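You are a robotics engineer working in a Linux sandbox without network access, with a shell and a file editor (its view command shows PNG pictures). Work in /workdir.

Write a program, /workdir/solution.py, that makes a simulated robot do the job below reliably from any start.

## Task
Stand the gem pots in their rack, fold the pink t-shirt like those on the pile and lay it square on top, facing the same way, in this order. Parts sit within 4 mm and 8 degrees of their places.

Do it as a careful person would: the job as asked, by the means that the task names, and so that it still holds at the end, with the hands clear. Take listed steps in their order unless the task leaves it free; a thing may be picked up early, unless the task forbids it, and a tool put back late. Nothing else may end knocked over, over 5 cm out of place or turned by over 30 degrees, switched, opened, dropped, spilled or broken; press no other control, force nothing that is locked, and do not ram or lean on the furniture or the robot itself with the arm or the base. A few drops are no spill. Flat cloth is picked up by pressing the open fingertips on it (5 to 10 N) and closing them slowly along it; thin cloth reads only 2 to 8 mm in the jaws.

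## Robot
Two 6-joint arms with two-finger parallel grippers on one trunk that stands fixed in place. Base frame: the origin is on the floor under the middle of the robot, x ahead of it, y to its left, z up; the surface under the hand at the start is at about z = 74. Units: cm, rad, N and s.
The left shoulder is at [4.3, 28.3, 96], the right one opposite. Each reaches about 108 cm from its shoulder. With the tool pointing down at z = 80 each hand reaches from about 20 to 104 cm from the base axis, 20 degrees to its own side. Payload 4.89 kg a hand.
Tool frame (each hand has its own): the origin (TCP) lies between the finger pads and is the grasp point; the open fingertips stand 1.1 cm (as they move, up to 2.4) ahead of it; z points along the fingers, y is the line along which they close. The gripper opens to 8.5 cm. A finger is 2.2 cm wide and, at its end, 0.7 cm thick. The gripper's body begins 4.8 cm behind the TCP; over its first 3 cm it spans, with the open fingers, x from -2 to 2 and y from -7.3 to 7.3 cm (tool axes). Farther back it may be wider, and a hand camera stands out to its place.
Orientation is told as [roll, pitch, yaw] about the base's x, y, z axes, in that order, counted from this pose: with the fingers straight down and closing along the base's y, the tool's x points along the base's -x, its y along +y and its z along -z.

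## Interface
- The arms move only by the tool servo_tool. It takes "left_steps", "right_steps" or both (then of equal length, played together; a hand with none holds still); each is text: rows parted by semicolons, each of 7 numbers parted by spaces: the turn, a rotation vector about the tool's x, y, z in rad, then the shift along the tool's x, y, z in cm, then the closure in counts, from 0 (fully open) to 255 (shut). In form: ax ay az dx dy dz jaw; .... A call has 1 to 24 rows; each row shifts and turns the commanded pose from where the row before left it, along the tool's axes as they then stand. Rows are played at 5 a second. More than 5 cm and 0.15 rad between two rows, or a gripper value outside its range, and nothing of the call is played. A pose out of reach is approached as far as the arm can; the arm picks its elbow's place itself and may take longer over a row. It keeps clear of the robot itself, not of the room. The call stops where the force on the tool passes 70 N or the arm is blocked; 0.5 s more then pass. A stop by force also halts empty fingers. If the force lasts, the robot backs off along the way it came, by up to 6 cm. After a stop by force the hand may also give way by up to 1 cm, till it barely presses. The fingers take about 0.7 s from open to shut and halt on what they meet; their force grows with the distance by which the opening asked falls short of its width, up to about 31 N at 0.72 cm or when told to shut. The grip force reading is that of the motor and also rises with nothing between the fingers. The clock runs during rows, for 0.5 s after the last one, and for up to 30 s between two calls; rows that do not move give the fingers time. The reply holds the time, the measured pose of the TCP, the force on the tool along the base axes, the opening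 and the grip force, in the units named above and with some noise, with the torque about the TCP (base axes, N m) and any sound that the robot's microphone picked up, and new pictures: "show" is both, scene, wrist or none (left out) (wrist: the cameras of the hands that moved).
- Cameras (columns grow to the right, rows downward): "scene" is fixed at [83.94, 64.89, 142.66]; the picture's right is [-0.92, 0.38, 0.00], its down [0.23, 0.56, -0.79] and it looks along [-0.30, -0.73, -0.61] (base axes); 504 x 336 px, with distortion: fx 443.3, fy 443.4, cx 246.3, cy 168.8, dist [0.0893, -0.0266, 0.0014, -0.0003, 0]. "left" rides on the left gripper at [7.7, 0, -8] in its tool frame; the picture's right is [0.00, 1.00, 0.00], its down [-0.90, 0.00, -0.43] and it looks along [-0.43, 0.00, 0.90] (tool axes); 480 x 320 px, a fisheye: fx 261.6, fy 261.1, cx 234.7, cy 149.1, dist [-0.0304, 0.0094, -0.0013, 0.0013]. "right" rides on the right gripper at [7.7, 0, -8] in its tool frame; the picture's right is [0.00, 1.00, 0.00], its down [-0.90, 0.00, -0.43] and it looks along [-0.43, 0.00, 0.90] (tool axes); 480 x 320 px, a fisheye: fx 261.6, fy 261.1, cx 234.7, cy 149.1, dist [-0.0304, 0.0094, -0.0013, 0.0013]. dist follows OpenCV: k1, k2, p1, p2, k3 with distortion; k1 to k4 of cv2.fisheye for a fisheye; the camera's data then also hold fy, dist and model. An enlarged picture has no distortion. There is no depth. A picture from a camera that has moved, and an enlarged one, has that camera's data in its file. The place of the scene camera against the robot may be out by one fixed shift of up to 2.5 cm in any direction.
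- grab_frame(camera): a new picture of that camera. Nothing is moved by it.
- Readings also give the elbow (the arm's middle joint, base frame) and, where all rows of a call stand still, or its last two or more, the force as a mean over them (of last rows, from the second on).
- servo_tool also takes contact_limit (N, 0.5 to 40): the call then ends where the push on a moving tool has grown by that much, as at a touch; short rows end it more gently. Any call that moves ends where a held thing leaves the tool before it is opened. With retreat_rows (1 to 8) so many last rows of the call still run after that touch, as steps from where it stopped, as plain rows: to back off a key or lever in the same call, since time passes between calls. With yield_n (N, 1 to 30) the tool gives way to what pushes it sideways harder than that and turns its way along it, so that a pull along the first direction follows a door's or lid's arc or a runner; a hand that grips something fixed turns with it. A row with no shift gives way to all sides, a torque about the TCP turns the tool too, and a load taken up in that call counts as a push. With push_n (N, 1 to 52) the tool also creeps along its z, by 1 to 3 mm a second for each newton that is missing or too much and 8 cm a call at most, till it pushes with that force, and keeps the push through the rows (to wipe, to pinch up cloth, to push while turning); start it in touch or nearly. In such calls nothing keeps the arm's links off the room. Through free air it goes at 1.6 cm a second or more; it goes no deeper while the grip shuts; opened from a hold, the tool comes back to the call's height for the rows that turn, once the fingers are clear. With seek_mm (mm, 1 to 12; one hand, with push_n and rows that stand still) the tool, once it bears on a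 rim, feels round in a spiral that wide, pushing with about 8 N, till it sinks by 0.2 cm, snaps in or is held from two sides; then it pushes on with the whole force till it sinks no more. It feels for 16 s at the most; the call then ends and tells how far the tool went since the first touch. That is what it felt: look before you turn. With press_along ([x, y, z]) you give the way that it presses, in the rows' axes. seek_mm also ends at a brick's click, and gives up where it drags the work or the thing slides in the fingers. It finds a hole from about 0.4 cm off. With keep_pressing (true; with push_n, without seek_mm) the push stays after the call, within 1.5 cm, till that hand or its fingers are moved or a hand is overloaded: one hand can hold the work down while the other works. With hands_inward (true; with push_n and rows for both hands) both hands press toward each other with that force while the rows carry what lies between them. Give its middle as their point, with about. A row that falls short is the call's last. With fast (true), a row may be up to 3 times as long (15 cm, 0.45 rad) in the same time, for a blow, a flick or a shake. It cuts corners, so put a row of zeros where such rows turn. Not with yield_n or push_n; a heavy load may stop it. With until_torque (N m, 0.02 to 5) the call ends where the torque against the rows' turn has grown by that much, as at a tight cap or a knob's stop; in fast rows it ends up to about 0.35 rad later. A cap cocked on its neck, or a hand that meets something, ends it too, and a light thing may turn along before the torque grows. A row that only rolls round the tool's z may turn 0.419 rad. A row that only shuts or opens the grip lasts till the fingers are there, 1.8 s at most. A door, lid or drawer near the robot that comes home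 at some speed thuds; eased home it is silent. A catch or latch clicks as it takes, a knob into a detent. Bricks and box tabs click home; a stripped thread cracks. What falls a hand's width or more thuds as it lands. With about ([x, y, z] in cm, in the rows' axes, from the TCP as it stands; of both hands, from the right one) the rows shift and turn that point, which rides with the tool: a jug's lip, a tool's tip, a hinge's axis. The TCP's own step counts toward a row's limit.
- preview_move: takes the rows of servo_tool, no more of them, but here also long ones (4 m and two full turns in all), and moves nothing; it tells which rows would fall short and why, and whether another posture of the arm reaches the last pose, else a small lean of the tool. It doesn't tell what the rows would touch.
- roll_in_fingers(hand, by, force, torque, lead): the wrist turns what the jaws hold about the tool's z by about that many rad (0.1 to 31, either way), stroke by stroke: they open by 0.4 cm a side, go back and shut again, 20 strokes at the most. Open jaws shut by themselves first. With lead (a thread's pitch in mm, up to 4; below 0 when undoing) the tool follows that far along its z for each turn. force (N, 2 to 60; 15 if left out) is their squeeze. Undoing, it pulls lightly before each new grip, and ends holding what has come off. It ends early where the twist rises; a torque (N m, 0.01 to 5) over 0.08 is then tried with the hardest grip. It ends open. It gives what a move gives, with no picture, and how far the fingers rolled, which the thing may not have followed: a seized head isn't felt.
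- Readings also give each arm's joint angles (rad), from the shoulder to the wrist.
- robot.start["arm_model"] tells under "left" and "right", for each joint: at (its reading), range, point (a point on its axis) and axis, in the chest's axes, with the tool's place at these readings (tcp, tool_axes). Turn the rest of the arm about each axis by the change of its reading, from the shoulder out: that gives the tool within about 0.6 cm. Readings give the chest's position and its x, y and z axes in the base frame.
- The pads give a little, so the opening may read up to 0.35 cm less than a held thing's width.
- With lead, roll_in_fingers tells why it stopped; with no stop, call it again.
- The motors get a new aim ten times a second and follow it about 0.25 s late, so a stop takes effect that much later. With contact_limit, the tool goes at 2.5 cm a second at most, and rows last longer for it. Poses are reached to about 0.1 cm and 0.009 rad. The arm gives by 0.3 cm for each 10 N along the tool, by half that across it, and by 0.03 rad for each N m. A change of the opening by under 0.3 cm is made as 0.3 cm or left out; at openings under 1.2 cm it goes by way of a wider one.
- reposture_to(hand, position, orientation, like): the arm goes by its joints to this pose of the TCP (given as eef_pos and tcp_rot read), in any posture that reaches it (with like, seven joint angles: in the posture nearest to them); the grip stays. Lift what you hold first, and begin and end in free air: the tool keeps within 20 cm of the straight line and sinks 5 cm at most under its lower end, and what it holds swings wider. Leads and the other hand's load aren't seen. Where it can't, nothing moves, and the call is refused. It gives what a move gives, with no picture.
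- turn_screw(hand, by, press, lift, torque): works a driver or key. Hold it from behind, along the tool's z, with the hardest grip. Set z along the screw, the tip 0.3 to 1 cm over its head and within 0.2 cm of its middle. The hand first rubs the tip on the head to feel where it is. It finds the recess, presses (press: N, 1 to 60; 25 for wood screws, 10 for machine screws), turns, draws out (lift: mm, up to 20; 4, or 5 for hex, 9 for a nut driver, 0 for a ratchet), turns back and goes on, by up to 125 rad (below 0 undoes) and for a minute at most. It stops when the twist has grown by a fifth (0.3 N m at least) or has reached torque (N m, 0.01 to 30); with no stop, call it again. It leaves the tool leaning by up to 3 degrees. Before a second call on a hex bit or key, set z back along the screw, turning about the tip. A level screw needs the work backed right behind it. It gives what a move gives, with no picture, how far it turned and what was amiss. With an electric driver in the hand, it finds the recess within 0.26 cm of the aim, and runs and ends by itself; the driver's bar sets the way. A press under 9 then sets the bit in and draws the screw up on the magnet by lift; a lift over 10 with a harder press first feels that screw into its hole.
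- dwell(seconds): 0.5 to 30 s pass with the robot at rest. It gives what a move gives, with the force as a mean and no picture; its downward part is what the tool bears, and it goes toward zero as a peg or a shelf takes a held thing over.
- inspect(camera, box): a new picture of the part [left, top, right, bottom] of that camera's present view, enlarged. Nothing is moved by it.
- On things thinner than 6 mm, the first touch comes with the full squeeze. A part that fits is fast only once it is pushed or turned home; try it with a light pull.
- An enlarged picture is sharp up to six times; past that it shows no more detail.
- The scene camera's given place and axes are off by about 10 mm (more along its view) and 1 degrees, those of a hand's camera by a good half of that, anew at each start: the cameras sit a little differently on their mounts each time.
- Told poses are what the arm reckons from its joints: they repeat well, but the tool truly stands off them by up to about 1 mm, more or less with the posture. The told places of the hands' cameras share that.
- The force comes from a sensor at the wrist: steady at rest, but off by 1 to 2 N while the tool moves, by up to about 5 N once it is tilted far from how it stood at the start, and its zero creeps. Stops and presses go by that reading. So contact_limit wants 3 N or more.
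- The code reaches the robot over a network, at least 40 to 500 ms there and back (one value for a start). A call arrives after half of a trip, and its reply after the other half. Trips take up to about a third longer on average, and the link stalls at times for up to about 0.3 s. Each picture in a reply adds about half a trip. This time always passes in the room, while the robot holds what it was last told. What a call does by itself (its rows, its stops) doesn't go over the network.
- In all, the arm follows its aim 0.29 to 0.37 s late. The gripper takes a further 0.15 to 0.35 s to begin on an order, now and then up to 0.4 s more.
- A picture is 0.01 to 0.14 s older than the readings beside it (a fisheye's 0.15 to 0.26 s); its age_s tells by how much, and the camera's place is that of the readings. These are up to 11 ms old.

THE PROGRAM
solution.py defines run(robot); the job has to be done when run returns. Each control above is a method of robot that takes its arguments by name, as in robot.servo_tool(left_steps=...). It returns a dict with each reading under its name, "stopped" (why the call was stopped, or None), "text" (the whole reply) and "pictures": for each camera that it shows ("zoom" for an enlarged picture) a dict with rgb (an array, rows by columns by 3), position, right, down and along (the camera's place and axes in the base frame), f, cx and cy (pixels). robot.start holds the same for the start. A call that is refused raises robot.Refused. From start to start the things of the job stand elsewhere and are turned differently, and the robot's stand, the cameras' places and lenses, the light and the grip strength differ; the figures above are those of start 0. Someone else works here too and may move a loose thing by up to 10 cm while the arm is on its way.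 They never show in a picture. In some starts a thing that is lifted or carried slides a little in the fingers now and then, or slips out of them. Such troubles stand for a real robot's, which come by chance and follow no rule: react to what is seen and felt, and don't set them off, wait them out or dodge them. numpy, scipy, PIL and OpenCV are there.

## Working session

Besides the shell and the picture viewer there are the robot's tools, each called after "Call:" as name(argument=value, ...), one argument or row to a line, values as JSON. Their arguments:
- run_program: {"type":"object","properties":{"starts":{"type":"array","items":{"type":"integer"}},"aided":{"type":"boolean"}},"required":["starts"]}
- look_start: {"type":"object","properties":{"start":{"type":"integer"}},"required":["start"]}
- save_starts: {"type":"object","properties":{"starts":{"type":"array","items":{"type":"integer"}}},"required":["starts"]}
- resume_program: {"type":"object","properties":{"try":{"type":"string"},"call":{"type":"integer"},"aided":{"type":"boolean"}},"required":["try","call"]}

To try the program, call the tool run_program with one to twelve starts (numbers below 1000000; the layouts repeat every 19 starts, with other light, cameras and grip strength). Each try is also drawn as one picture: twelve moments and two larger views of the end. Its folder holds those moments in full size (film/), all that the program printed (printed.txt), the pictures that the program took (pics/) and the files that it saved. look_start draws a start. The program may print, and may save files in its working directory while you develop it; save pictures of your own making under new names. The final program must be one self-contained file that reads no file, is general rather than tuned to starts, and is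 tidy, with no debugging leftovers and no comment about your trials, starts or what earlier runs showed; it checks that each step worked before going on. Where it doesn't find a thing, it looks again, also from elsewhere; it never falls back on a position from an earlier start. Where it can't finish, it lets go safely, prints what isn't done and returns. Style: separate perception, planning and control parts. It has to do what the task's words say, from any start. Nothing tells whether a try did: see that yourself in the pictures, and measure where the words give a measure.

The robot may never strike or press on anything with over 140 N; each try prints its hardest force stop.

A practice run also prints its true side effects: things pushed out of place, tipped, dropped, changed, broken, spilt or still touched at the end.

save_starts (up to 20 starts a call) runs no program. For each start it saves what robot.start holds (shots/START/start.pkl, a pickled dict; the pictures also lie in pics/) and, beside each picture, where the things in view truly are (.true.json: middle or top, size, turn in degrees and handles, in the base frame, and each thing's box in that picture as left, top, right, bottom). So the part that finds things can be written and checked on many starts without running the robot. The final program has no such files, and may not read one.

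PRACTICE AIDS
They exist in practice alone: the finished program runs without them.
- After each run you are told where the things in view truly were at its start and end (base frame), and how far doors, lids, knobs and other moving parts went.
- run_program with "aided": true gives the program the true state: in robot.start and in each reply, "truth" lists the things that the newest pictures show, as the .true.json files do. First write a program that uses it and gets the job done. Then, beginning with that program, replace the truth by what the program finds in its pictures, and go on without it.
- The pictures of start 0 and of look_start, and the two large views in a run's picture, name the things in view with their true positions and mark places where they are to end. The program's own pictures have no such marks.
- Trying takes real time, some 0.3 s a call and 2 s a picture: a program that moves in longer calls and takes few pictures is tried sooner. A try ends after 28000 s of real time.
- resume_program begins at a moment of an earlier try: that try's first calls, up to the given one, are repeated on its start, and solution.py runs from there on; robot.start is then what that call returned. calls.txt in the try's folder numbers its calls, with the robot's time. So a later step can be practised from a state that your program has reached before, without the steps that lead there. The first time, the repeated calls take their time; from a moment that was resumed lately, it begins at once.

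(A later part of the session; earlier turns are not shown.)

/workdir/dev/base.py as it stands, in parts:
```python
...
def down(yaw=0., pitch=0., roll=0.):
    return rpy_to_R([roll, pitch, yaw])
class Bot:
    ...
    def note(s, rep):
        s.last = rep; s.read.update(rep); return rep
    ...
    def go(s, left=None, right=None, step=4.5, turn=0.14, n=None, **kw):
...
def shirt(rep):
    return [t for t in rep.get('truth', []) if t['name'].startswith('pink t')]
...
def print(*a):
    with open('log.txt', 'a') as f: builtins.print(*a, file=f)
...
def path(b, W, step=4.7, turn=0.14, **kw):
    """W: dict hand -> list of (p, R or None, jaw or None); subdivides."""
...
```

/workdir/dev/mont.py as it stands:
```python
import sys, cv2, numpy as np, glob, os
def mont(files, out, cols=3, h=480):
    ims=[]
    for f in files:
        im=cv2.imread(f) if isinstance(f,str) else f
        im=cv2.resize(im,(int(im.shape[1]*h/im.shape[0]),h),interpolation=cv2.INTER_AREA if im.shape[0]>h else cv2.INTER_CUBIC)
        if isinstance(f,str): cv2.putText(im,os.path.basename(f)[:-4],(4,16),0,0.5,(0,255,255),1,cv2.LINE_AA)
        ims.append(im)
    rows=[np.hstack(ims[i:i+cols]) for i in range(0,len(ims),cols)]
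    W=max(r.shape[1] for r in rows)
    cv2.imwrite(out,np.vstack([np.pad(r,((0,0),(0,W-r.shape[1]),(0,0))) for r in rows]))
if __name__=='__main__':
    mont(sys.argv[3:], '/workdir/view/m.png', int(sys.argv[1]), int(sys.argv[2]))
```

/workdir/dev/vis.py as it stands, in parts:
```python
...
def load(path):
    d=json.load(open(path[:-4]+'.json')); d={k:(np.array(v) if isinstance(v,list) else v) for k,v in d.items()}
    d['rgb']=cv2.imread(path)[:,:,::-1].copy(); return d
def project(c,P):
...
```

View /workdir/view/m.png

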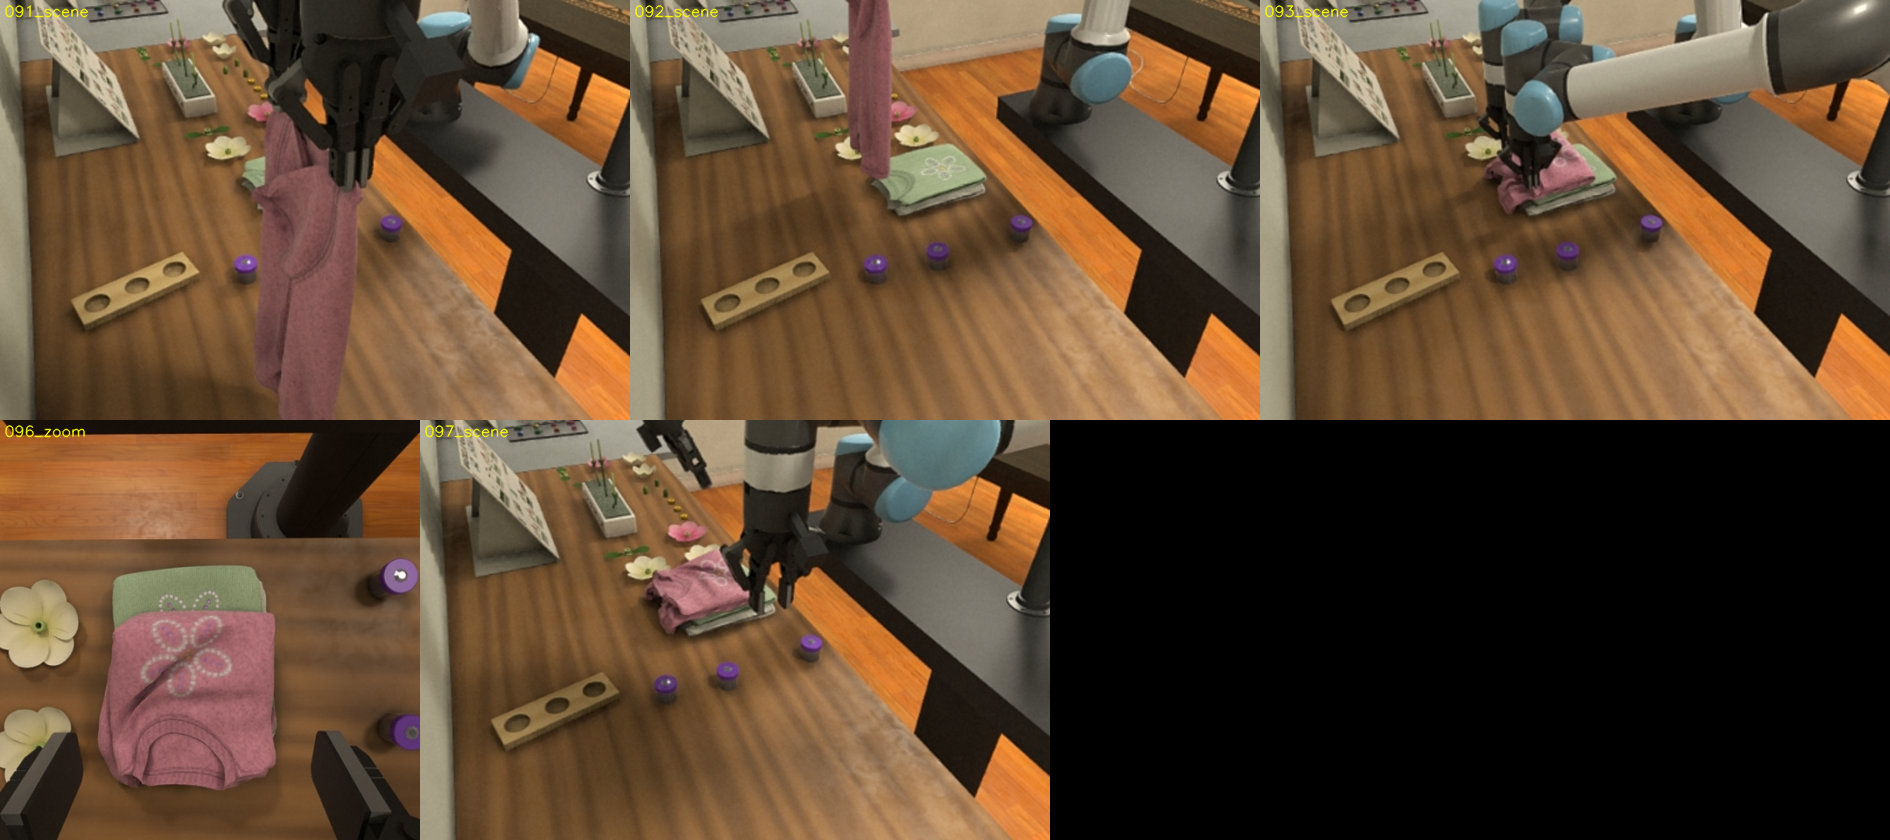

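```bash
cd /workdir; python3 -c "
import cv2, numpy as np
ims=[]
for i in range(19):
    for cam in ['left','right']:
        im=cv2.resize(cv2.imread(f'shots/{i}/pics/000_{cam}.png'),(240,160),interpolation=cv2.INTER_AREA); cv2.putText(im,str(i),(5,150),0,0.5,(0,255,255),1); ims.append(im)
while len(ims)%8: ims.append(ims[0]*0)
cv2.imwrite('view/m.png',np.vstack([np.hstack(ims[i:i+8]) for i in range(0,len(ims),8)]))
"
cat > /tmp/col.py <<'EOF'
import sys; sys.path.insert(0,'/workdir/dev')
from vis import *
import pickle
def chroma(rgb):
    a=np.log(rgb.astype(np.float32)+4); return np.stack([a[...,0]-a[...,1],a[...,2]-a[...,1],a[...,1]],-1)
for i in range(19):
    d=pickle.load(open(f'/workdir/shots/{i}/start.pkl','rb'))
    for cam in ['left','right']:
        c=d['pictures'][cam]; ch=chroma(cv2.blur(c['rgb'],(3,3)))
        T=json.load(open(f'/workdir/shots/{i}/pics/000_{cam}.true.json'))['things']
        out={}
        out['wood']=np.median(ch[100:190,150:330].reshape(-1,3),0)
        for t in T:
            n=t['name']; p=np.array(t['centre'])
            if n=='gem pot': P=[p+[1.4*np.cos(a),1.4*np.sin(a),1.9] for a in np.arange(0,6.2,.5)]
            elif n=='pot rack':
                a=np.radians(t['yaw']); P=[p+np.array([np.cos(a),np.sin(a),0])*k+[0,0,.9] for k in (-3.1,3.1,-9,9)]
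            elif 'green' in n or 'pink t' in n: P=[p+[x,y,1] for x in (-4,0,4,6) for y in (-5,-2,2,5)]
            else: continue
            uv=project(c,np.array(P)).round().astype(int); uv=uv[(uv[:,0]>=0)&(uv[:,0]<480)&(uv[:,1]>=0)&(uv[:,1]<200)]
            if len(uv)>3: out[n.split()[-2][:4]]=np.median(ch[uv[:,1],uv[:,0]],0)
        print(i,cam[0],' '.join('%s %.2f %.2f %.1f'%(k,*v) for k,v in out.items()))
EOF
python3 /tmp/col.py
```

```text
0 l wood 0.37 -0.55 4.2 gem 0.62 0.81 3.9 pink 0.48 -0.01 4.3
0 r wood 0.36 -0.52 4.4 gem 0.51 0.66 4.1 pink 0.50 0.03 4.3
1 l wood 0.35 -0.46 4.4 gem 0.59 0.88 4.1
1 r wood 0.34 -0.44 4.5 pot 0.20 -0.40 4.9 gem 0.40 0.58 4.3 gree -0.09 -0.25 5.0
2 l wood 0.43 0.08 4.5 gem 0.55 0.81 4.1 pink 0.45 0.09 4.5
2 r wood 0.34 -0.43 4.3 gem 0.57 0.86 4.0 pink 0.46 0.09 4.5 gree -0.08 -0.24 4.8
3 l wood 0.44 -0.04 4.6 gem 0.54 0.67 4.0 pink 0.49 0.05 4.6 gree -0.02 -0.24 5.2
3 r wood 0.36 -0.50 4.5 gem 0.39 0.18 4.2 pink 0.47 0.03 4.2 gree -0.06 -0.28 5.1
4 l wood 0.31 -0.43 4.5 gem 0.49 0.79 4.3 pink 0.41 0.09 4.6 gree -0.11 -0.23 4.9
4 r wood 0.33 -0.46 4.4 gem 0.39 0.35 4.4 gree -0.11 -0.25 4.9
5 l wood 0.37 -0.41 4.4 gem 0.61 0.92 4.0 pink 0.46 0.09 4.4 gree -0.06 -0.21 5.0
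5 r wood 0.31 -0.37 4.5 gem 0.37 0.37 4.2 pink 0.40 0.10 4.5 gree -0.11 -0.19 5.2
6 l wood 0.31 -0.36 4.3 gem 0.51 0.91 4.2 pink 0.42 0.17 4.5
6 r wood 0.33 -0.41 4.4 gem 0.34 0.31 4.4 pink 0.41 0.11 4.4 gree -0.10 -0.20 4.9
7 l wood 0.42 0.08 4.4 gem 0.54 0.82 4.1 pink 0.42 0.07 4.3
7 r wood 0.25 -0.40 4.7 gem 0.46 0.90 4.4 pink 0.35 0.09 4.6 gree -0.18 -0.21 5.2
8 l wood 0.30 -0.39 4.3 gem 0.36 0.26 4.2 pink 0.40 0.13 4.4
8 r wood 0.28 -0.42 4.5 gem 0.32 0.57 4.6 pink 0.36 0.08 4.8 gree -0.14 -0.24 5.2
9 l wood 0.32 -0.09 4.5 pot 0.17 -0.40 4.7 gem 0.56 0.98 4.1 pink 0.38 0.12 4.6 gree -0.14 -0.20 4.9
9 r wood 0.32 -0.41 4.3 gem 0.54 0.90 4.2 pink 0.41 0.12 4.5 gree -0.12 -0.21 4.9
10 l wood 0.41 0.06 4.4 gem 0.60 0.96 4.2 pink 0.45 0.12 4.4 gree -0.08 -0.19 5.0
10 r wood 0.29 -0.39 4.3 pot 0.17 -0.35 4.8
11 l wood 0.45 0.04 4.5 gem 0.38 0.07 4.5 pink 0.46 0.05 4.5
11 r wood 0.33 -0.48 4.3 gem 0.48 0.56 4.2 pink 0.44 0.04 4.3 gree -0.10 -0.29 4.9
12 l wood 0.35 -0.43 4.5 gem 0.49 0.66 4.2 pink 0.43 0.10 4.6
12 r wood 0.29 -0.40 4.4 gem 0.40 0.65 4.1 pink 0.38 0.11 4.5 gree -0.14 -0.20 5.0
13 l wood 0.29 -0.41 4.5 pot 0.18 -0.39 4.9 gem 0.40 0.58 4.4 pink 0.40 0.12 4.5
13 r wood 0.31 -0.43 4.3 gem 0.56 0.93 4.0 pink 0.41 0.08 4.4 gree -0.11 -0.23 5.0
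14 l wood 0.37 -0.52 4.3 pot 0.24 -0.47 4.8 gem 0.49 0.61 4.1 pink 0.47 0.04 4.5
14 r wood 0.33 -0.46 4.4 gem 0.58 0.84 4.1 pink 0.40 0.02 4.6 gree -0.08 -0.30 5.0
15 l wood 0.30 -0.44 4.4 gem 0.56 0.84 3.9
15 r wood 0.34 -0.46 4.3 pot 0.19 -0.40 4.8 gem 0.48 0.72 4.0
16 l wood 0.27 -0.36 4.2 gem 0.50 0.92 4.1 pink 0.37 0.17 4.4
16 r wood 0.27 -0.37 4.5 gem 0.42 0.63 4.3 pink 0.37 0.14 4.5 gree -0.15 -0.16 5.0
17 l wood 0.47 0.05 4.4 gem 0.41 0.00 4.1 pink 0.47 0.05 4.5
17 r wood 0.34 -0.41 4.3 gem 0.44 0.51 4.0 pink 0.42 0.05 4.5 gree -0.08 -0.26 5.0
18 l wood 0.38 0.12 4.7 gem 0.40 0.50 4.3 pink 0.40 0.14 4.8 gree -0.10 -0.16 5.3
18 r wood 0.32 -0.41 4.5 gem 0.49 0.73 4.3 pink 0.42 0.10 4.7 gree -0.10 -0.20 5.2
```

View /workdir/view/m.png

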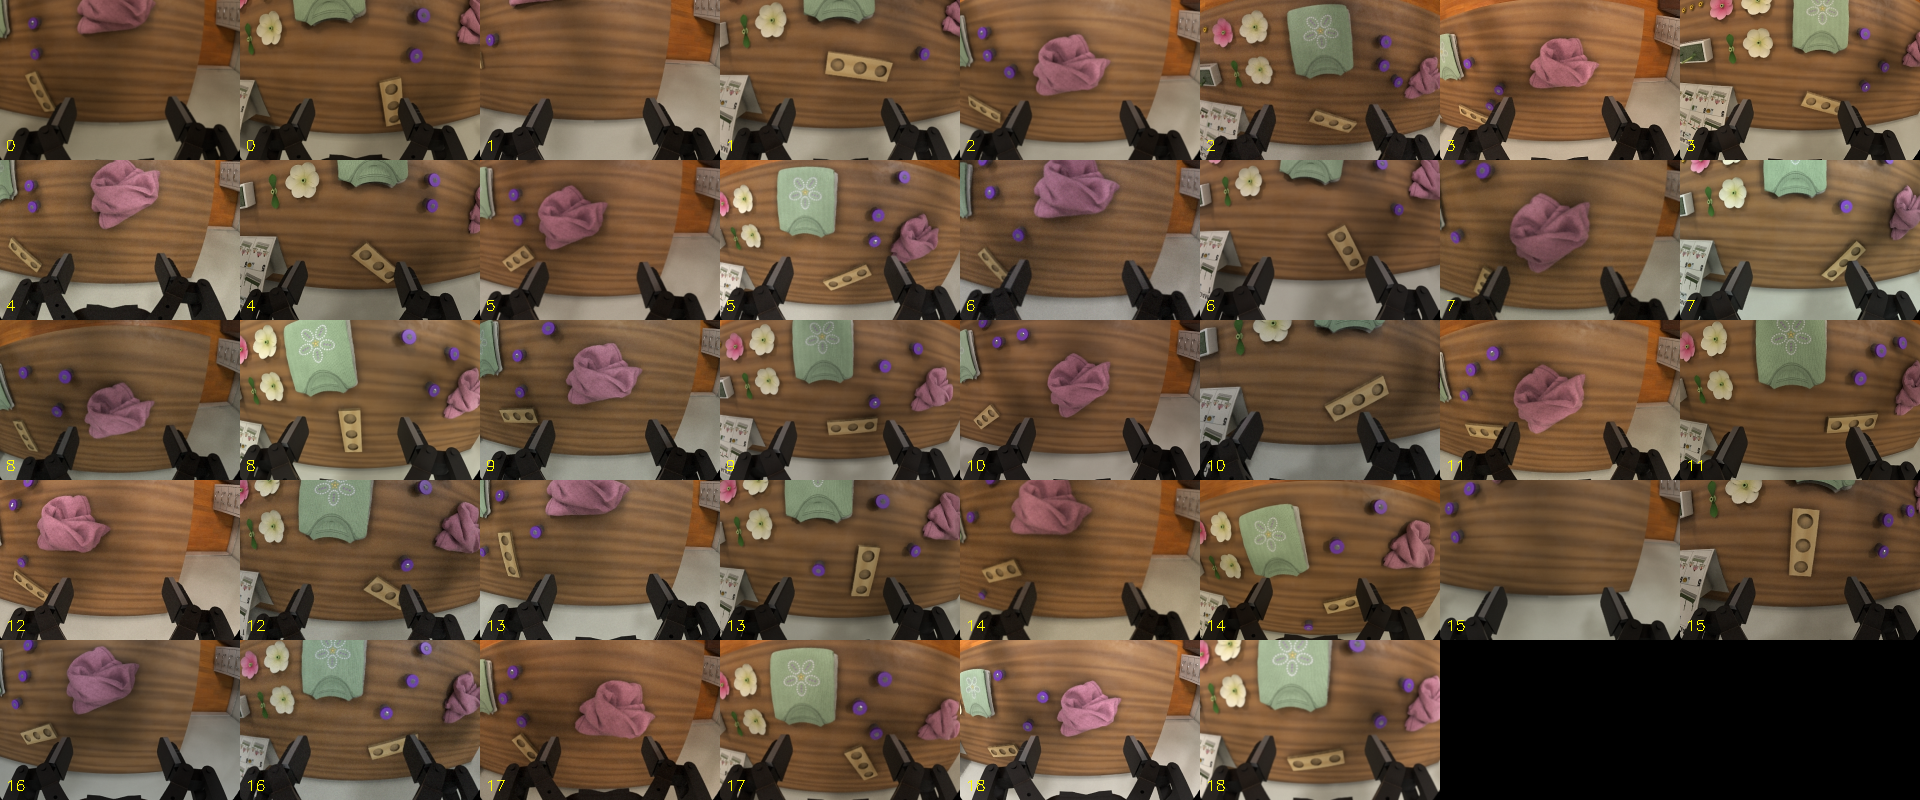

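```bash
cd /workdir && cat dev/vis.py | sed -n '/^def project/,/^def ortho/p' | head -n -1 >> dev/base.py && cat >> dev/base.py <<'EOF'
def campose(b,h):
    R=b.R[h]; return dict(position=b.p[h]+R@[7.7,0,-8],right=R@[0,1,0],down=R@[-.903,0,-.43],along=R@[-.43,0,.903],f=261.6,cx=234.7,cy=149.1,dist=[-0.0304,0.0094,-0.0013,0.0013],model='fisheye')
def zoom(b,h,c,r):
    P=[[c[0]+r*np.cos(a),c[1]+r*np.sin(a),c[2]] for a in np.arange(0,6.28,.4)]
    uv=project(campose(b,h),P); lo=np.maximum(uv.min(0),0); hi=np.minimum(uv.max(0),[480,320])
    return b.note(b.r.inspect(camera=h,box=[int(lo[0]),int(lo[1]),int(hi[0]),int(hi[1])]))
def above(c,height,yaw=0.,pitch=0.25):
    R=Rot.from_euler('z',yaw).as_matrix()@down(0,pitch); return np.array([c[0],c[1],c[2]+height])-R@[7.7,0,-8],R
EOF
cat > /tmp/exp.py <<'EOF'

def run(robot):
    b = Bot(robot)
    t=time.time(); D=[]
    def keep(tag,h,rep):
        D.append(dict(tag=tag,hand=h,pic=rep['pictures'].get('zoom') or rep['pictures'][h],truth=rep.get('truth'),pos=b.read[h+'_eef_pos'],rot=b.read[h+'_tcp_rot']))
    b.go(left=above((62,28,74),56),right=above((64,-18,74),56))
    keep('survey','left',zoom(b,'left',(62,28,74),45)); keep('survey','right',zoom(b,'right',(64,-15,74),42))
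    T=D[0]['truth']+D[1]['truth']
    rack=[t for t in T if t['name']=='pot rack'][0]['centre']; pots=np.array([t['centre'] for t in T if t['name']=='gem pot']); heap=shirt({'truth':T})[0]['centre']; pile=[t for t in T if 'green' in t['name']][0]['centre']
    c=np.median(pots,0)
    b.go(left=above(heap,45),right=above(pile,40))
    keep('heap','left',zoom(b,'left',heap,19)); keep('pile','right',zoom(b,'right',pile,17))
    for h,o,park in (('left','right',([50,-42,110],down(0))),('right','left',([50,42,110],down(0)))):
        for k,(yaw,hh,pit) in enumerate(((0,48,0.25),(1.3,30,0.1),(-1.3,30,0.4))):
            if k==0 and h=='right': b.go(**{o:park})
            b.go(**{h:above(c,hh,yaw,pit),o:park})
            keep('cal',h,zoom(b,h,c,16))
    p,R=above(rack,28,0.3,0.0); p=p-[5,0,0]; b.go(right=(p,R)); keep('rack','right',zoom(b,'right',rack,12))
    pickle.dump(D,open('data.pkl','wb'))
    print(t,time.time()-t)
EOF
cat dev/base.py /tmp/exp.py > solution.py
```

```text
(no output)
```

Call:
run_program(
  starts=[3,6,11,14,16,8],
  aided=true,
)

```text
start 3: the program crashed; ended at 3 s after 3 calls; force stops 0; side effects: none; picture: runs/013_start3/film.png
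truly, at the start (base frame, cm): pot rack middle [91.7, -30.8, 74.8], turned 70.0 degrees; gem pot middle [60.7, -20.4, 75.9], turned 85.0 degrees; gem pot middle [72.7, -7.9, 75.9], turned 117.0 degrees; gem pot middle [81.7, -15.2, 75.9], turned 74.0 degrees; pink t-shirt middle [64.0, 16.8, 76.6], its own corners (two of the hem, then the upper outer ends) [[65.6, 15.7, 74.1], [63.7, 22.1, 74.1], [62.4, 26.1, 74.5], [68.7, 8.1, 74.1]], the middle of its top edge [66.7, 27.9, 74.1], 24% lying open; folded green t-shirt middle [57.7, -35.9, 77.1], turned -89.0 degrees; folded white t-shirt middle [58.7, -35.5, 75.0], turned -92.0 degrees; wide petal ring middle [65.8, -56.7, 75.1], turned -90.0 degrees; wide petal ring middle [50.8, -56.7, 75.1], turned -80.0 degrees; leaf pair middle [67.8, -68.0, 74.6], turned 0.0 degrees
truly, at the end (base frame, cm): pot rack middle [91.7, -30.8, 74.8], turned 70.0 degrees; gem pot middle [60.7, -20.4, 75.9], turned 85.0 degrees; gem pot middle [72.7, -7.9, 75.9], turned 117.0 degrees; gem pot middle [81.7, -15.2, 75.9], turned 74.0 degrees; pink t-shirt middle [64.0, 16.8, 76.6], its own corners (two of the hem, then the upper outer ends) [[65.6, 15.7, 74.1], [63.7, 22.1, 74.1], [62.4, 26.1, 74.5], [68.7, 8.1, 74.1]], the middle of its top edge [66.7, 27.9, 74.1], 24% lying open
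Traceback (most recent call last):
  File "solution.py", line 168, in run
    rack=[t for t in T if t['name']=='pot rack'][0]['centre']; pots=np.array([t['centre'] for t in T if t['name']=='gem pot']); heap=shirt({'truth':T})[0]['centre']; pile=[t for t in T if 'green' in t['name']][0]['centre']
                                                                                                                                                                           ~~~~~~~~~~~~~~~~~~~~~~~~~~~~~~~~~~~~~~^^^
IndexError: list index out of range

start 6: the program crashed; ended at 3 s after 3 calls; force stops 0; side effects: none; picture: runs/013_start6/film.png
truly, at the start (base frame, cm): pot rack middle [77.4, -12.3, 74.8], turned 31.0 degrees; gem pot middle [33.8, -5.9, 75.9], turned -173.0 degrees; gem pot middle [60.2, 4.9, 75.9], turned -4.0 degrees; gem pot middle [45.3, -3.7, 75.9], turned -49.0 degrees; pink t-shirt middle [46.6, 22.2, 76.6], its own corners (two of the hem, then the upper outer ends) [[48.2, 21.2, 74.1], [45.9, 27.5, 74.1], [44.4, 31.4, 74.5], [51.8, 13.8, 74.1]], the middle of its top edge [48.6, 33.5, 74.1], 24% lying open; folded green t-shirt middle [41.5, -24.6, 77.1], turned -100.0 degrees; folded white t-shirt middle [42.4, -24.9, 75.0], turned -102.0 degrees; wide petal ring middle [50.8, -46.7, 75.1], turned -90.0 degrees
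truly, at the end (base frame, cm): pot rack middle [77.4, -12.3, 74.8], turned 31.0 degrees; gem pot middle [33.8, -5.9, 75.9], turned -173.0 degrees; gem pot middle [60.2, 4.9, 75.9], turned -4.0 degrees; gem pot middle [45.3, -3.7, 75.9], turned -49.0 degrees; pink t-shirt middle [46.6, 22.2, 76.6], its own corners (two of the hem, then the upper outer ends) [[48.2, 21.2, 74.1], [45.9, 27.5, 74.1], [44.4, 31.4, 74.5], [51.8, 13.8, 74.1]], the middle of its top edge [48.6, 33.5, 74.1], 24% lying open
Traceback (most recent call last):
  File "solution.py", line 168, in run
    rack=[t for t in T if t['name']=='pot rack'][0]['centre']; pots=np.array([t['centre'] for t in T if t['name']=='gem pot']); heap=shirt({'truth':T})[0]['centre']; pile=[t for t in T if 'green' in t['name']][0]['centre']
                                                                                                                                                                           ~~~~~~~~~~~~~~~~~~~~~~~~~~~~~~~~~~~~~~^^^
IndexError: list index out of range

start 11: the program crashed; ended at 3 s after 3 calls; force stops 0; side effects: none; picture: runs/013_start11/film.png
truly, at the start (base frame, cm): pot rack middle [75.7, 9.1, 74.8], turned 92.0 degrees; gem pot middle [44.9, 21.5, 75.9], turned 72.0 degrees; gem pot middle [58.0, 6.6, 75.9], turned 44.0 degrees; gem pot middle [49.0, 12.5, 75.9], turned -60.0 degrees; pink t-shirt middle [61.2, 36.1, 76.6], its own corners (two of the hem, then the upper outer ends) [[63.0, 36.1, 74.1], [57.8, 40.2, 74.1], [54.5, 42.8, 74.5], [70.0, 31.6, 74.1]], the middle of its top edge [56.9, 46.8, 74.1], 24% lying open; folded green t-shirt middle [50.6, -13.2, 77.1], turned -90.0 degrees; folded white t-shirt middle [51.6, -12.9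, 75.0], turned -92.0 degrees; wide petal ring middle [60.8, -36.7, 75.1], turned -90.0 degrees; wide petal ring middle [45.8, -36.7, 75.1], turned -80.0 degrees
truly, at the end (base frame, cm): pot rack middle [75.7, 9.1, 74.8], turned 92.0 degrees; gem pot middle [44.9, 21.5, 75.9], turned 72.0 degrees; gem pot middle [58.0, 6.6, 75.9], turned 44.0 degrees; gem pot middle [49.0, 12.5, 75.9], turned -60.0 degrees; pink t-shirt middle [61.2, 36.1, 76.6], its own corners (two of the hem, then the upper outer ends) [[63.0, 36.1, 74.1], [57.8, 40.2, 74.1], [54.5, 42.8, 74.5], [70.0, 31.6, 74.1]], the middle of its top edge [56.9, 46.8, 74.1], 24% lying open
Traceback (most recent call last):
  File "solution.py", line 168, in run
    rack=[t for t in T if t['name']=='pot rack'][0]['centre']; pots=np.array([t['centre'] for t in T if t['name']=='gem pot']); heap=shirt({'truth':T})[0]['centre']; pile=[t for t in T if 'green' in t['name']][0]['centre']
                                                                                                                                                                           ~~~~~~~~~~~~~~~~~~~~~~~~~~~~~~~~~~~~~~^^^
IndexError: list index out of range

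start 14: the program crashed; ended at 3 s after 3 calls; force stops 0; side effects: none; picture: runs/013_start14/film.png
truly, at the start (base frame, cm): pot rack middle [81.9, -6.4, 74.8], turned -73.0 degrees; gem pot middle [46.1, -2.2, 75.9], turned 35.0 degrees; gem pot middle [57.8, -13.8, 75.9], turned 168.0 degrees; gem pot middle [96.5, -23.2, 75.9], turned -54.0 degrees; pink t-shirt middle [58.8, 15.3, 76.6], its own corners (two of the hem, then the upper outer ends) [[60.3, 14.2, 74.1], [58.8, 20.7, 74.1], [57.8, 24.8, 74.5], [62.8, 6.3, 74.1]], the middle of its top edge [62.3, 26.3, 74.1], 24% lying open; folded green t-shirt middle [57.7, -32.1, 77.1], turned -83.0 degrees; folded white t-shirt middle [58.8, -31.2, 75.0], turned -85.0 degrees; wide petal ring middle [50.8, -51.7, 75.1], turned -80.0 degrees; wide petal ring middle [65.8, -51.7, 75.1], turned -90.0 degrees
truly, at the end (base frame, cm): pot rack middle [81.9, -6.4, 74.8], turned -73.0 degrees; gem pot middle [46.1, -2.2, 75.9], turned 35.0 degrees; gem pot middle [57.8, -13.8, 75.9], turned 168.0 degrees; gem pot middle [96.5, -23.2, 75.9], turned -54.0 degrees; pink t-shirt middle [58.8, 15.3, 76.6], its own corners (two of the hem, then the upper outer ends) [[60.3, 14.2, 74.1], [58.8, 20.7, 74.1], [57.8, 24.8, 74.5], [62.8, 6.3, 74.1]], the middle of its top edge [62.3, 26.3, 74.1], 24% lying open
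Traceback (most recent call last):
  File "solution.py", line 168, in run
    rack=[t for t in T if t['name']=='pot rack'][0]['centre']; pots=np.array([t['centre'] for t in T if t['name']=='gem pot']); heap=shirt({'truth':T})[0]['centre']; pile=[t for t in T if 'green' in t['name']][0]['centre']
                                                                                                                                                                           ~~~~~~~~~~~~~~~~~~~~~~~~~~~~~~~~~~~~~~^^^
IndexError: list index out of range

start 16: the program crashed; ended at 4 s after 3 calls; force stops 0; side effects: none; picture: runs/013_start16/film.png
truly, at the start (base frame, cm): pot rack middle [76.1, -20.9, 74.8], turned 107.0 degrees; gem pot middle [49.7, -19.1, 75.9], turned 21.0 degrees; gem pot middle [39.1, -15.2, 75.9], turned 17.0 degrees; gem pot middle [60.3, -26.4, 75.9], turned -168.0 degrees; pink t-shirt middle [54.8, 8.1, 76.6], its own corners (two of the hem, then the upper outer ends) [[56.7, 7.7, 74.1], [52.6, 12.9, 74.1], [50.0, 16.2, 74.5], [62.3, 1.6, 74.1]], the middle of its top edge [53.3, 19.5, 74.1], 24% lying open; folded green t-shirt middle [45.0, -42.5, 77.1], turned -94.0 degrees; folded white t-shirt middle [46.0, -42.6, 75.0], turned -97.0 degrees; wide petal ring middle [55.8, -61.7, 75.1], turned -90.0 degrees; wide petal ring middle [40.8, -61.7, 75.1], turned -80.0 degrees
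truly, at the end (base frame, cm): pot rack middle [76.1, -20.9, 74.8], turned 107.0 degrees; gem pot middle [49.7, -19.1, 75.9], turned 21.0 degrees; gem pot middle [39.1, -15.2, 75.9], turned 17.0 degrees; gem pot middle [60.3, -26.4, 75.9], turned -168.0 degrees; pink t-shirt middle [54.8, 8.1, 76.6], its own corners (two of the hem, then the upper outer ends) [[56.7, 7.7, 74.1], [52.6, 12.9, 74.1], [50.0, 16.2, 74.5], [62.3, 1.6, 74.1]], the middle of its top edge [53.3, 19.5, 74.1], 24% lying open
Traceback (most recent call last):
  File "solution.py", line 168, in run
    rack=[t for t in T if t['name']=='pot rack'][0]['centre']; pots=np.array([t['centre'] for t in T if t['name']=='gem pot']); heap=shirt({'truth':T})[0]['centre']; pile=[t for t in T if 'green' in t['name']][0]['centre']
                                                                                                                                                                           ~~~~~~~~~~~~~~~~~~~~~~~~~~~~~~~~~~~~~~^^^
IndexError: list index out of range

start 8: the program crashed; ended at 3 s after 3 calls; force stops 0; side effects: none; picture: runs/013_start8/film.png
truly, at the start (base frame, cm): pot rack middle [84.1, -14.9, 74.8], turned 3.0 degrees; gem pot middle [53.9, 16.4, 75.9], turned -12.0 degrees; gem pot middle [66.2, 10.8, 75.9], turned 171.0 degrees; gem pot middle [51.4, 0.1, 75.9], turned -41.0 degrees; pink t-shirt middle [68.7, 30.6, 76.6], its own corners (two of the hem, then the upper outer ends) [[70.5, 30.0, 74.1], [66.9, 35.7, 74.1], [64.6, 39.2, 74.5], [75.5, 23.5, 74.1]], the middle of its top edge [68.3, 42.1, 74.1], 24% lying open; folded green t-shirt middle [57.2, -23.2, 77.1], turned -83.0 degrees; folded white t-shirt middle [58.3, -22.3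, 75.0], turned -86.0 degrees; wide petal ring middle [65.8, -41.7, 75.1], turned -90.0 degrees; wide petal ring middle [50.8, -41.7, 75.1], turned -80.0 degrees
truly, at the end (base frame, cm): pot rack middle [84.1, -14.9, 74.8], turned 3.0 degrees; gem pot middle [53.9, 16.4, 75.9], turned -12.0 degrees; gem pot middle [66.2, 10.8, 75.9], turned 171.0 degrees; gem pot middle [51.4, 0.1, 75.9], turned -41.0 degrees; pink t-shirt middle [68.7, 30.6, 76.6], its own corners (two of the hem, then the upper outer ends) [[70.5, 30.0, 74.1], [66.9, 35.7, 74.1], [64.6, 39.2, 74.5], [75.5, 23.5, 74.1]], the middle of its top edge [68.3, 42.1, 74.1], 24% lying open
Traceback (most recent call last):
  File "solution.py", line 168, in run
    rack=[t for t in T if t['name']=='pot rack'][0]['centre']; pots=np.array([t['centre'] for t in T if t['name']=='gem pot']); heap=shirt({'truth':T})[0]['centre']; pile=[t for t in T if 'green' in t['name']][0]['centre']
                                                                                                                                                                           ~~~~~~~~~~~~~~~~~~~~~~~~~~~~~~~~~~~~~~^^^
IndexError: list index out of range
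```

```bash
cd /workdir; for r in $(ls -d runs/* | tail -6); do echo $r $(cat $r/log.txt); done; r=$(ls -d runs/* | tail -6|head -1); python3 dev/mont.py 6 320 $r/pics/*zoom.png
```

```text
runs/013_start11
runs/013_start14
runs/013_start16
runs/013_start3
runs/013_start6
runs/013_start8cat: runs/013_start11/log.txt: No such file or directory
cat: runs/013_start14/log.txt: No such file or directory
cat: runs/013_start16/log.txt: No such file or directory
cat: runs/013_start3/log.txt: No such file or directory
cat: runs/013_start6/log.txt: No such file or directory
cat: runs/013_start8/log.txt: No such file or directory
```

View /workdir/view/m.png

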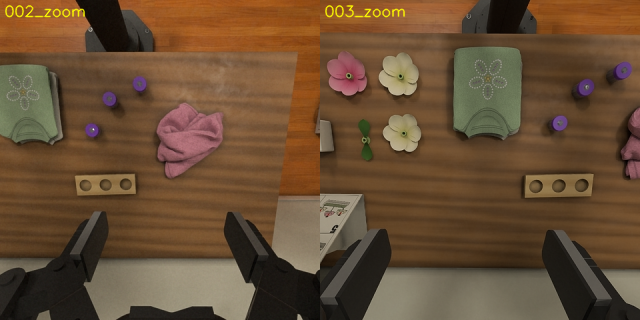

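```bash
cd /workdir && sed -i "s/T=D\[0\]\['truth'\]+D\[1\]\['truth'\]/T=robot.start['truth']/" /tmp/exp.py && cat dev/base.py /tmp/exp.py > solution.py
```

```text
(no output)
```

Call:
run_program(
  starts=[3,6,14,16],
  aided=true,
)

```text
start 3: the program ran to its end; ended at 32 s after 21 calls; force stops 0; side effects: none; picture: runs/014_start3/film.png
truly, at the start (base frame, cm): pot rack middle [91.7, -30.8, 74.8], turned 70.0 degrees; gem pot middle [60.7, -20.4, 75.9], turned 85.0 degrees; gem pot middle [72.7, -7.9, 75.9], turned 117.0 degrees; gem pot middle [81.7, -15.2, 75.9], turned 74.0 degrees; pink t-shirt middle [64.0, 16.8, 76.6], its own corners (two of the hem, then the upper outer ends) [[65.6, 15.7, 74.1], [63.7, 22.1, 74.1], [62.4, 26.1, 74.5], [68.7, 8.1, 74.1]], the middle of its top edge [66.7, 27.9, 74.1], 24% lying open; folded green t-shirt middle [57.7, -35.9, 77.1], turned -89.0 degrees; folded white t-shirt middle [58.7, -35.5, 75.0], turned -92.0 degrees; wide petal ring middle [65.8, -56.7, 75.1], turned -90.0 degrees; wide petal ring middle [50.8, -56.7, 75.1], turned -80.0 degrees; leaf pair middle [67.8, -68.0, 74.6], turned 0.0 degrees
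truly, at the end (base frame, cm): pot rack middle [91.7, -30.8, 74.8], turned 70.0 degrees; gem pot middle [60.7, -20.4, 75.9], turned 85.0 degrees; gem pot middle [72.7, -7.9, 75.9], turned 117.0 degrees; gem pot middle [81.7, -15.2, 75.9], turned 74.0 degrees; pink t-shirt middle [64.0, 16.8, 76.6], its own corners (two of the hem, then the upper outer ends) [[65.6, 15.7, 74.1], [63.7, 22.1, 74.1], [62.4, 26.1, 74.5], [68.7, 8.1, 74.1]], the middle of its top edge [66.7, 27.9, 74.1], 24% lying open; folded green t-shirt middle [57.7, -35.9, 77.1], turned -89.0 degrees; folded white t-shirt middle [58.7, -35.5, 75.0], turned -92.0 degrees; wide petal ring middle [65.8, -56.7, 75.1], turned -90.0 degrees; leaf pair middle [67.8, -68.0, 74.6], turned 0.0 degrees

start 6: the program ran to its end; ended at 36 s after 21 calls; force stops 0; side effects: none; picture: runs/014_start6/film.png
truly, at the start (base frame, cm): pot rack middle [77.4, -12.3, 74.8], turned 31.0 degrees; gem pot middle [33.8, -5.9, 75.9], turned -173.0 degrees; gem pot middle [60.2, 4.9, 75.9], turned -4.0 degrees; gem pot middle [45.3, -3.7, 75.9], turned -49.0 degrees; pink t-shirt middle [46.6, 22.2, 76.6], its own corners (two of the hem, then the upper outer ends) [[48.2, 21.2, 74.1], [45.9, 27.5, 74.1], [44.4, 31.4, 74.5], [51.8, 13.8, 74.1]], the middle of its top edge [48.6, 33.5, 74.1], 24% lying open; folded green t-shirt middle [41.5, -24.6, 77.1], turned -100.0 degrees; folded white t-shirt middle [42.4, -24.9, 75.0], turned -102.0 degrees; wide petal ring middle [50.8, -46.7, 75.1], turned -90.0 degrees
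truly, at the end (base frame, cm): pot rack middle [77.4, -12.3, 74.8], turned 31.0 degrees; gem pot middle [33.8, -5.9, 75.9], turned -173.0 degrees; gem pot middle [60.2, 4.9, 75.9], turned -4.0 degrees; gem pot middle [45.3, -3.7, 75.9], turned -49.0 degrees; pink t-shirt middle [46.6, 22.2, 76.6], its own corners (two of the hem, then the upper outer ends) [[48.2, 21.2, 74.1], [45.9, 27.5, 74.1], [44.4, 31.4, 74.5], [51.8, 13.8, 74.1]], the middle of its top edge [48.6, 33.5, 74.1], 24% lying open; folded green t-shirt middle [41.5, -24.6, 77.1], turned -100.0 degrees; folded white t-shirt middle [42.4, -24.9, 75.0], turned -102.0 degrees

start 14: the program ran to its end; ended at 37 s after 21 calls; force stops 0; side effects: none; picture: runs/014_start14/film.png
truly, at the start (base frame, cm): pot rack middle [81.9, -6.4, 74.8], turned -73.0 degrees; gem pot middle [46.1, -2.2, 75.9], turned 35.0 degrees; gem pot middle [57.8, -13.8, 75.9], turned 168.0 degrees; gem pot middle [96.5, -23.2, 75.9], turned -54.0 degrees; pink t-shirt middle [58.8, 15.3, 76.6], its own corners (two of the hem, then the upper outer ends) [[60.3, 14.2, 74.1], [58.8, 20.7, 74.1], [57.8, 24.8, 74.5], [62.8, 6.3, 74.1]], the middle of its top edge [62.3, 26.3, 74.1], 24% lying open; folded green t-shirt middle [57.7, -32.1, 77.1], turned -83.0 degrees; folded white t-shirt middle [58.8, -31.2, 75.0], turned -85.0 degrees; wide petal ring middle [50.8, -51.7, 75.1], turned -80.0 degrees; wide petal ring middle [65.8, -51.7, 75.1], turned -90.0 degrees
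truly, at the end (base frame, cm): pot rack middle [81.9, -6.4, 74.8], turned -73.0 degrees; gem pot middle [46.1, -2.2, 75.9], turned 35.0 degrees; gem pot middle [57.8, -13.8, 75.9], turned 168.0 degrees; gem pot middle [96.5, -23.2, 75.9], turned -54.0 degrees; pink t-shirt middle [58.8, 15.3, 76.6], its own corners (two of the hem, then the upper outer ends) [[60.3, 14.2, 74.1], [58.8, 20.7, 74.1], [57.8, 24.8, 74.5], [62.8, 6.3, 74.1]], the middle of its top edge [62.3, 26.3, 74.1], 24% lying open; folded green t-shirt middle [57.7, -32.1, 77.1], turned -83.0 degrees; folded white t-shirt middle [58.8, -31.2, 75.0], turned -85.0 degrees

start 16: the program ran to its end; ended at 42 s after 21 calls; force stops 0; side effects: none; picture: runs/014_start16/film.png
truly, at the start (base frame, cm): pot rack middle [76.1, -20.9, 74.8], turned 107.0 degrees; gem pot middle [49.7, -19.1, 75.9], turned 21.0 degrees; gem pot middle [39.1, -15.2, 75.9], turned 17.0 degrees; gem pot middle [60.3, -26.4, 75.9], turned -168.0 degrees; pink t-shirt middle [54.8, 8.1, 76.6], its own corners (two of the hem, then the upper outer ends) [[56.7, 7.7, 74.1], [52.6, 12.9, 74.1], [50.0, 16.2, 74.5], [62.3, 1.6, 74.1]], the middle of its top edge [53.3, 19.5, 74.1], 24% lying open; folded green t-shirt middle [45.0, -42.5, 77.1], turned -94.0 degrees; folded white t-shirt middle [46.0, -42.6, 75.0], turned -97.0 degrees; wide petal ring middle [55.8, -61.7, 75.1], turned -90.0 degrees; wide petal ring middle [40.8, -61.7, 75.1], turned -80.0 degrees
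truly, at the end (base frame, cm): pot rack middle [76.1, -20.9, 74.8], turned 107.0 degrees; gem pot middle [49.7, -19.1, 75.9], turned 21.0 degrees; gem pot middle [39.1, -15.2, 75.9], turned 17.0 degrees; gem pot middle [60.3, -26.4, 75.9], turned -168.0 degrees; pink t-shirt middle [54.8, 8.1, 76.6], its own corners (two of the hem, then the upper outer ends) [[56.7, 7.7, 74.1], [52.6, 12.9, 74.1], [50.0, 16.2, 74.5], [62.3, 1.6, 74.1]], the middle of its top edge [53.3, 19.5, 74.1], 24% lying open; folded green t-shirt middle [45.0, -42.5, 77.1], turned -94.0 degrees; folded white t-shirt middle [46.0, -42.6, 75.0], turned -97.0 degrees
```

```bash
cd /workdir; for r in $(ls -d runs/* | tail -4); do echo $r $(cat $r/log.txt); done; r=$(ls -d runs/* | tail -4|head -1); python3 dev/mont.py 6 320 $r/pics/*zoom.png
```

```text
runs/014_start14 1798312815.027291 38.39196491241455
runs/014_start16 1798312817.8304322 41.19283580780029
runs/014_start3 1798312815.5994785 35.49851393699646
runs/014_start6 1798312815.7975833 40.2245192527771
```

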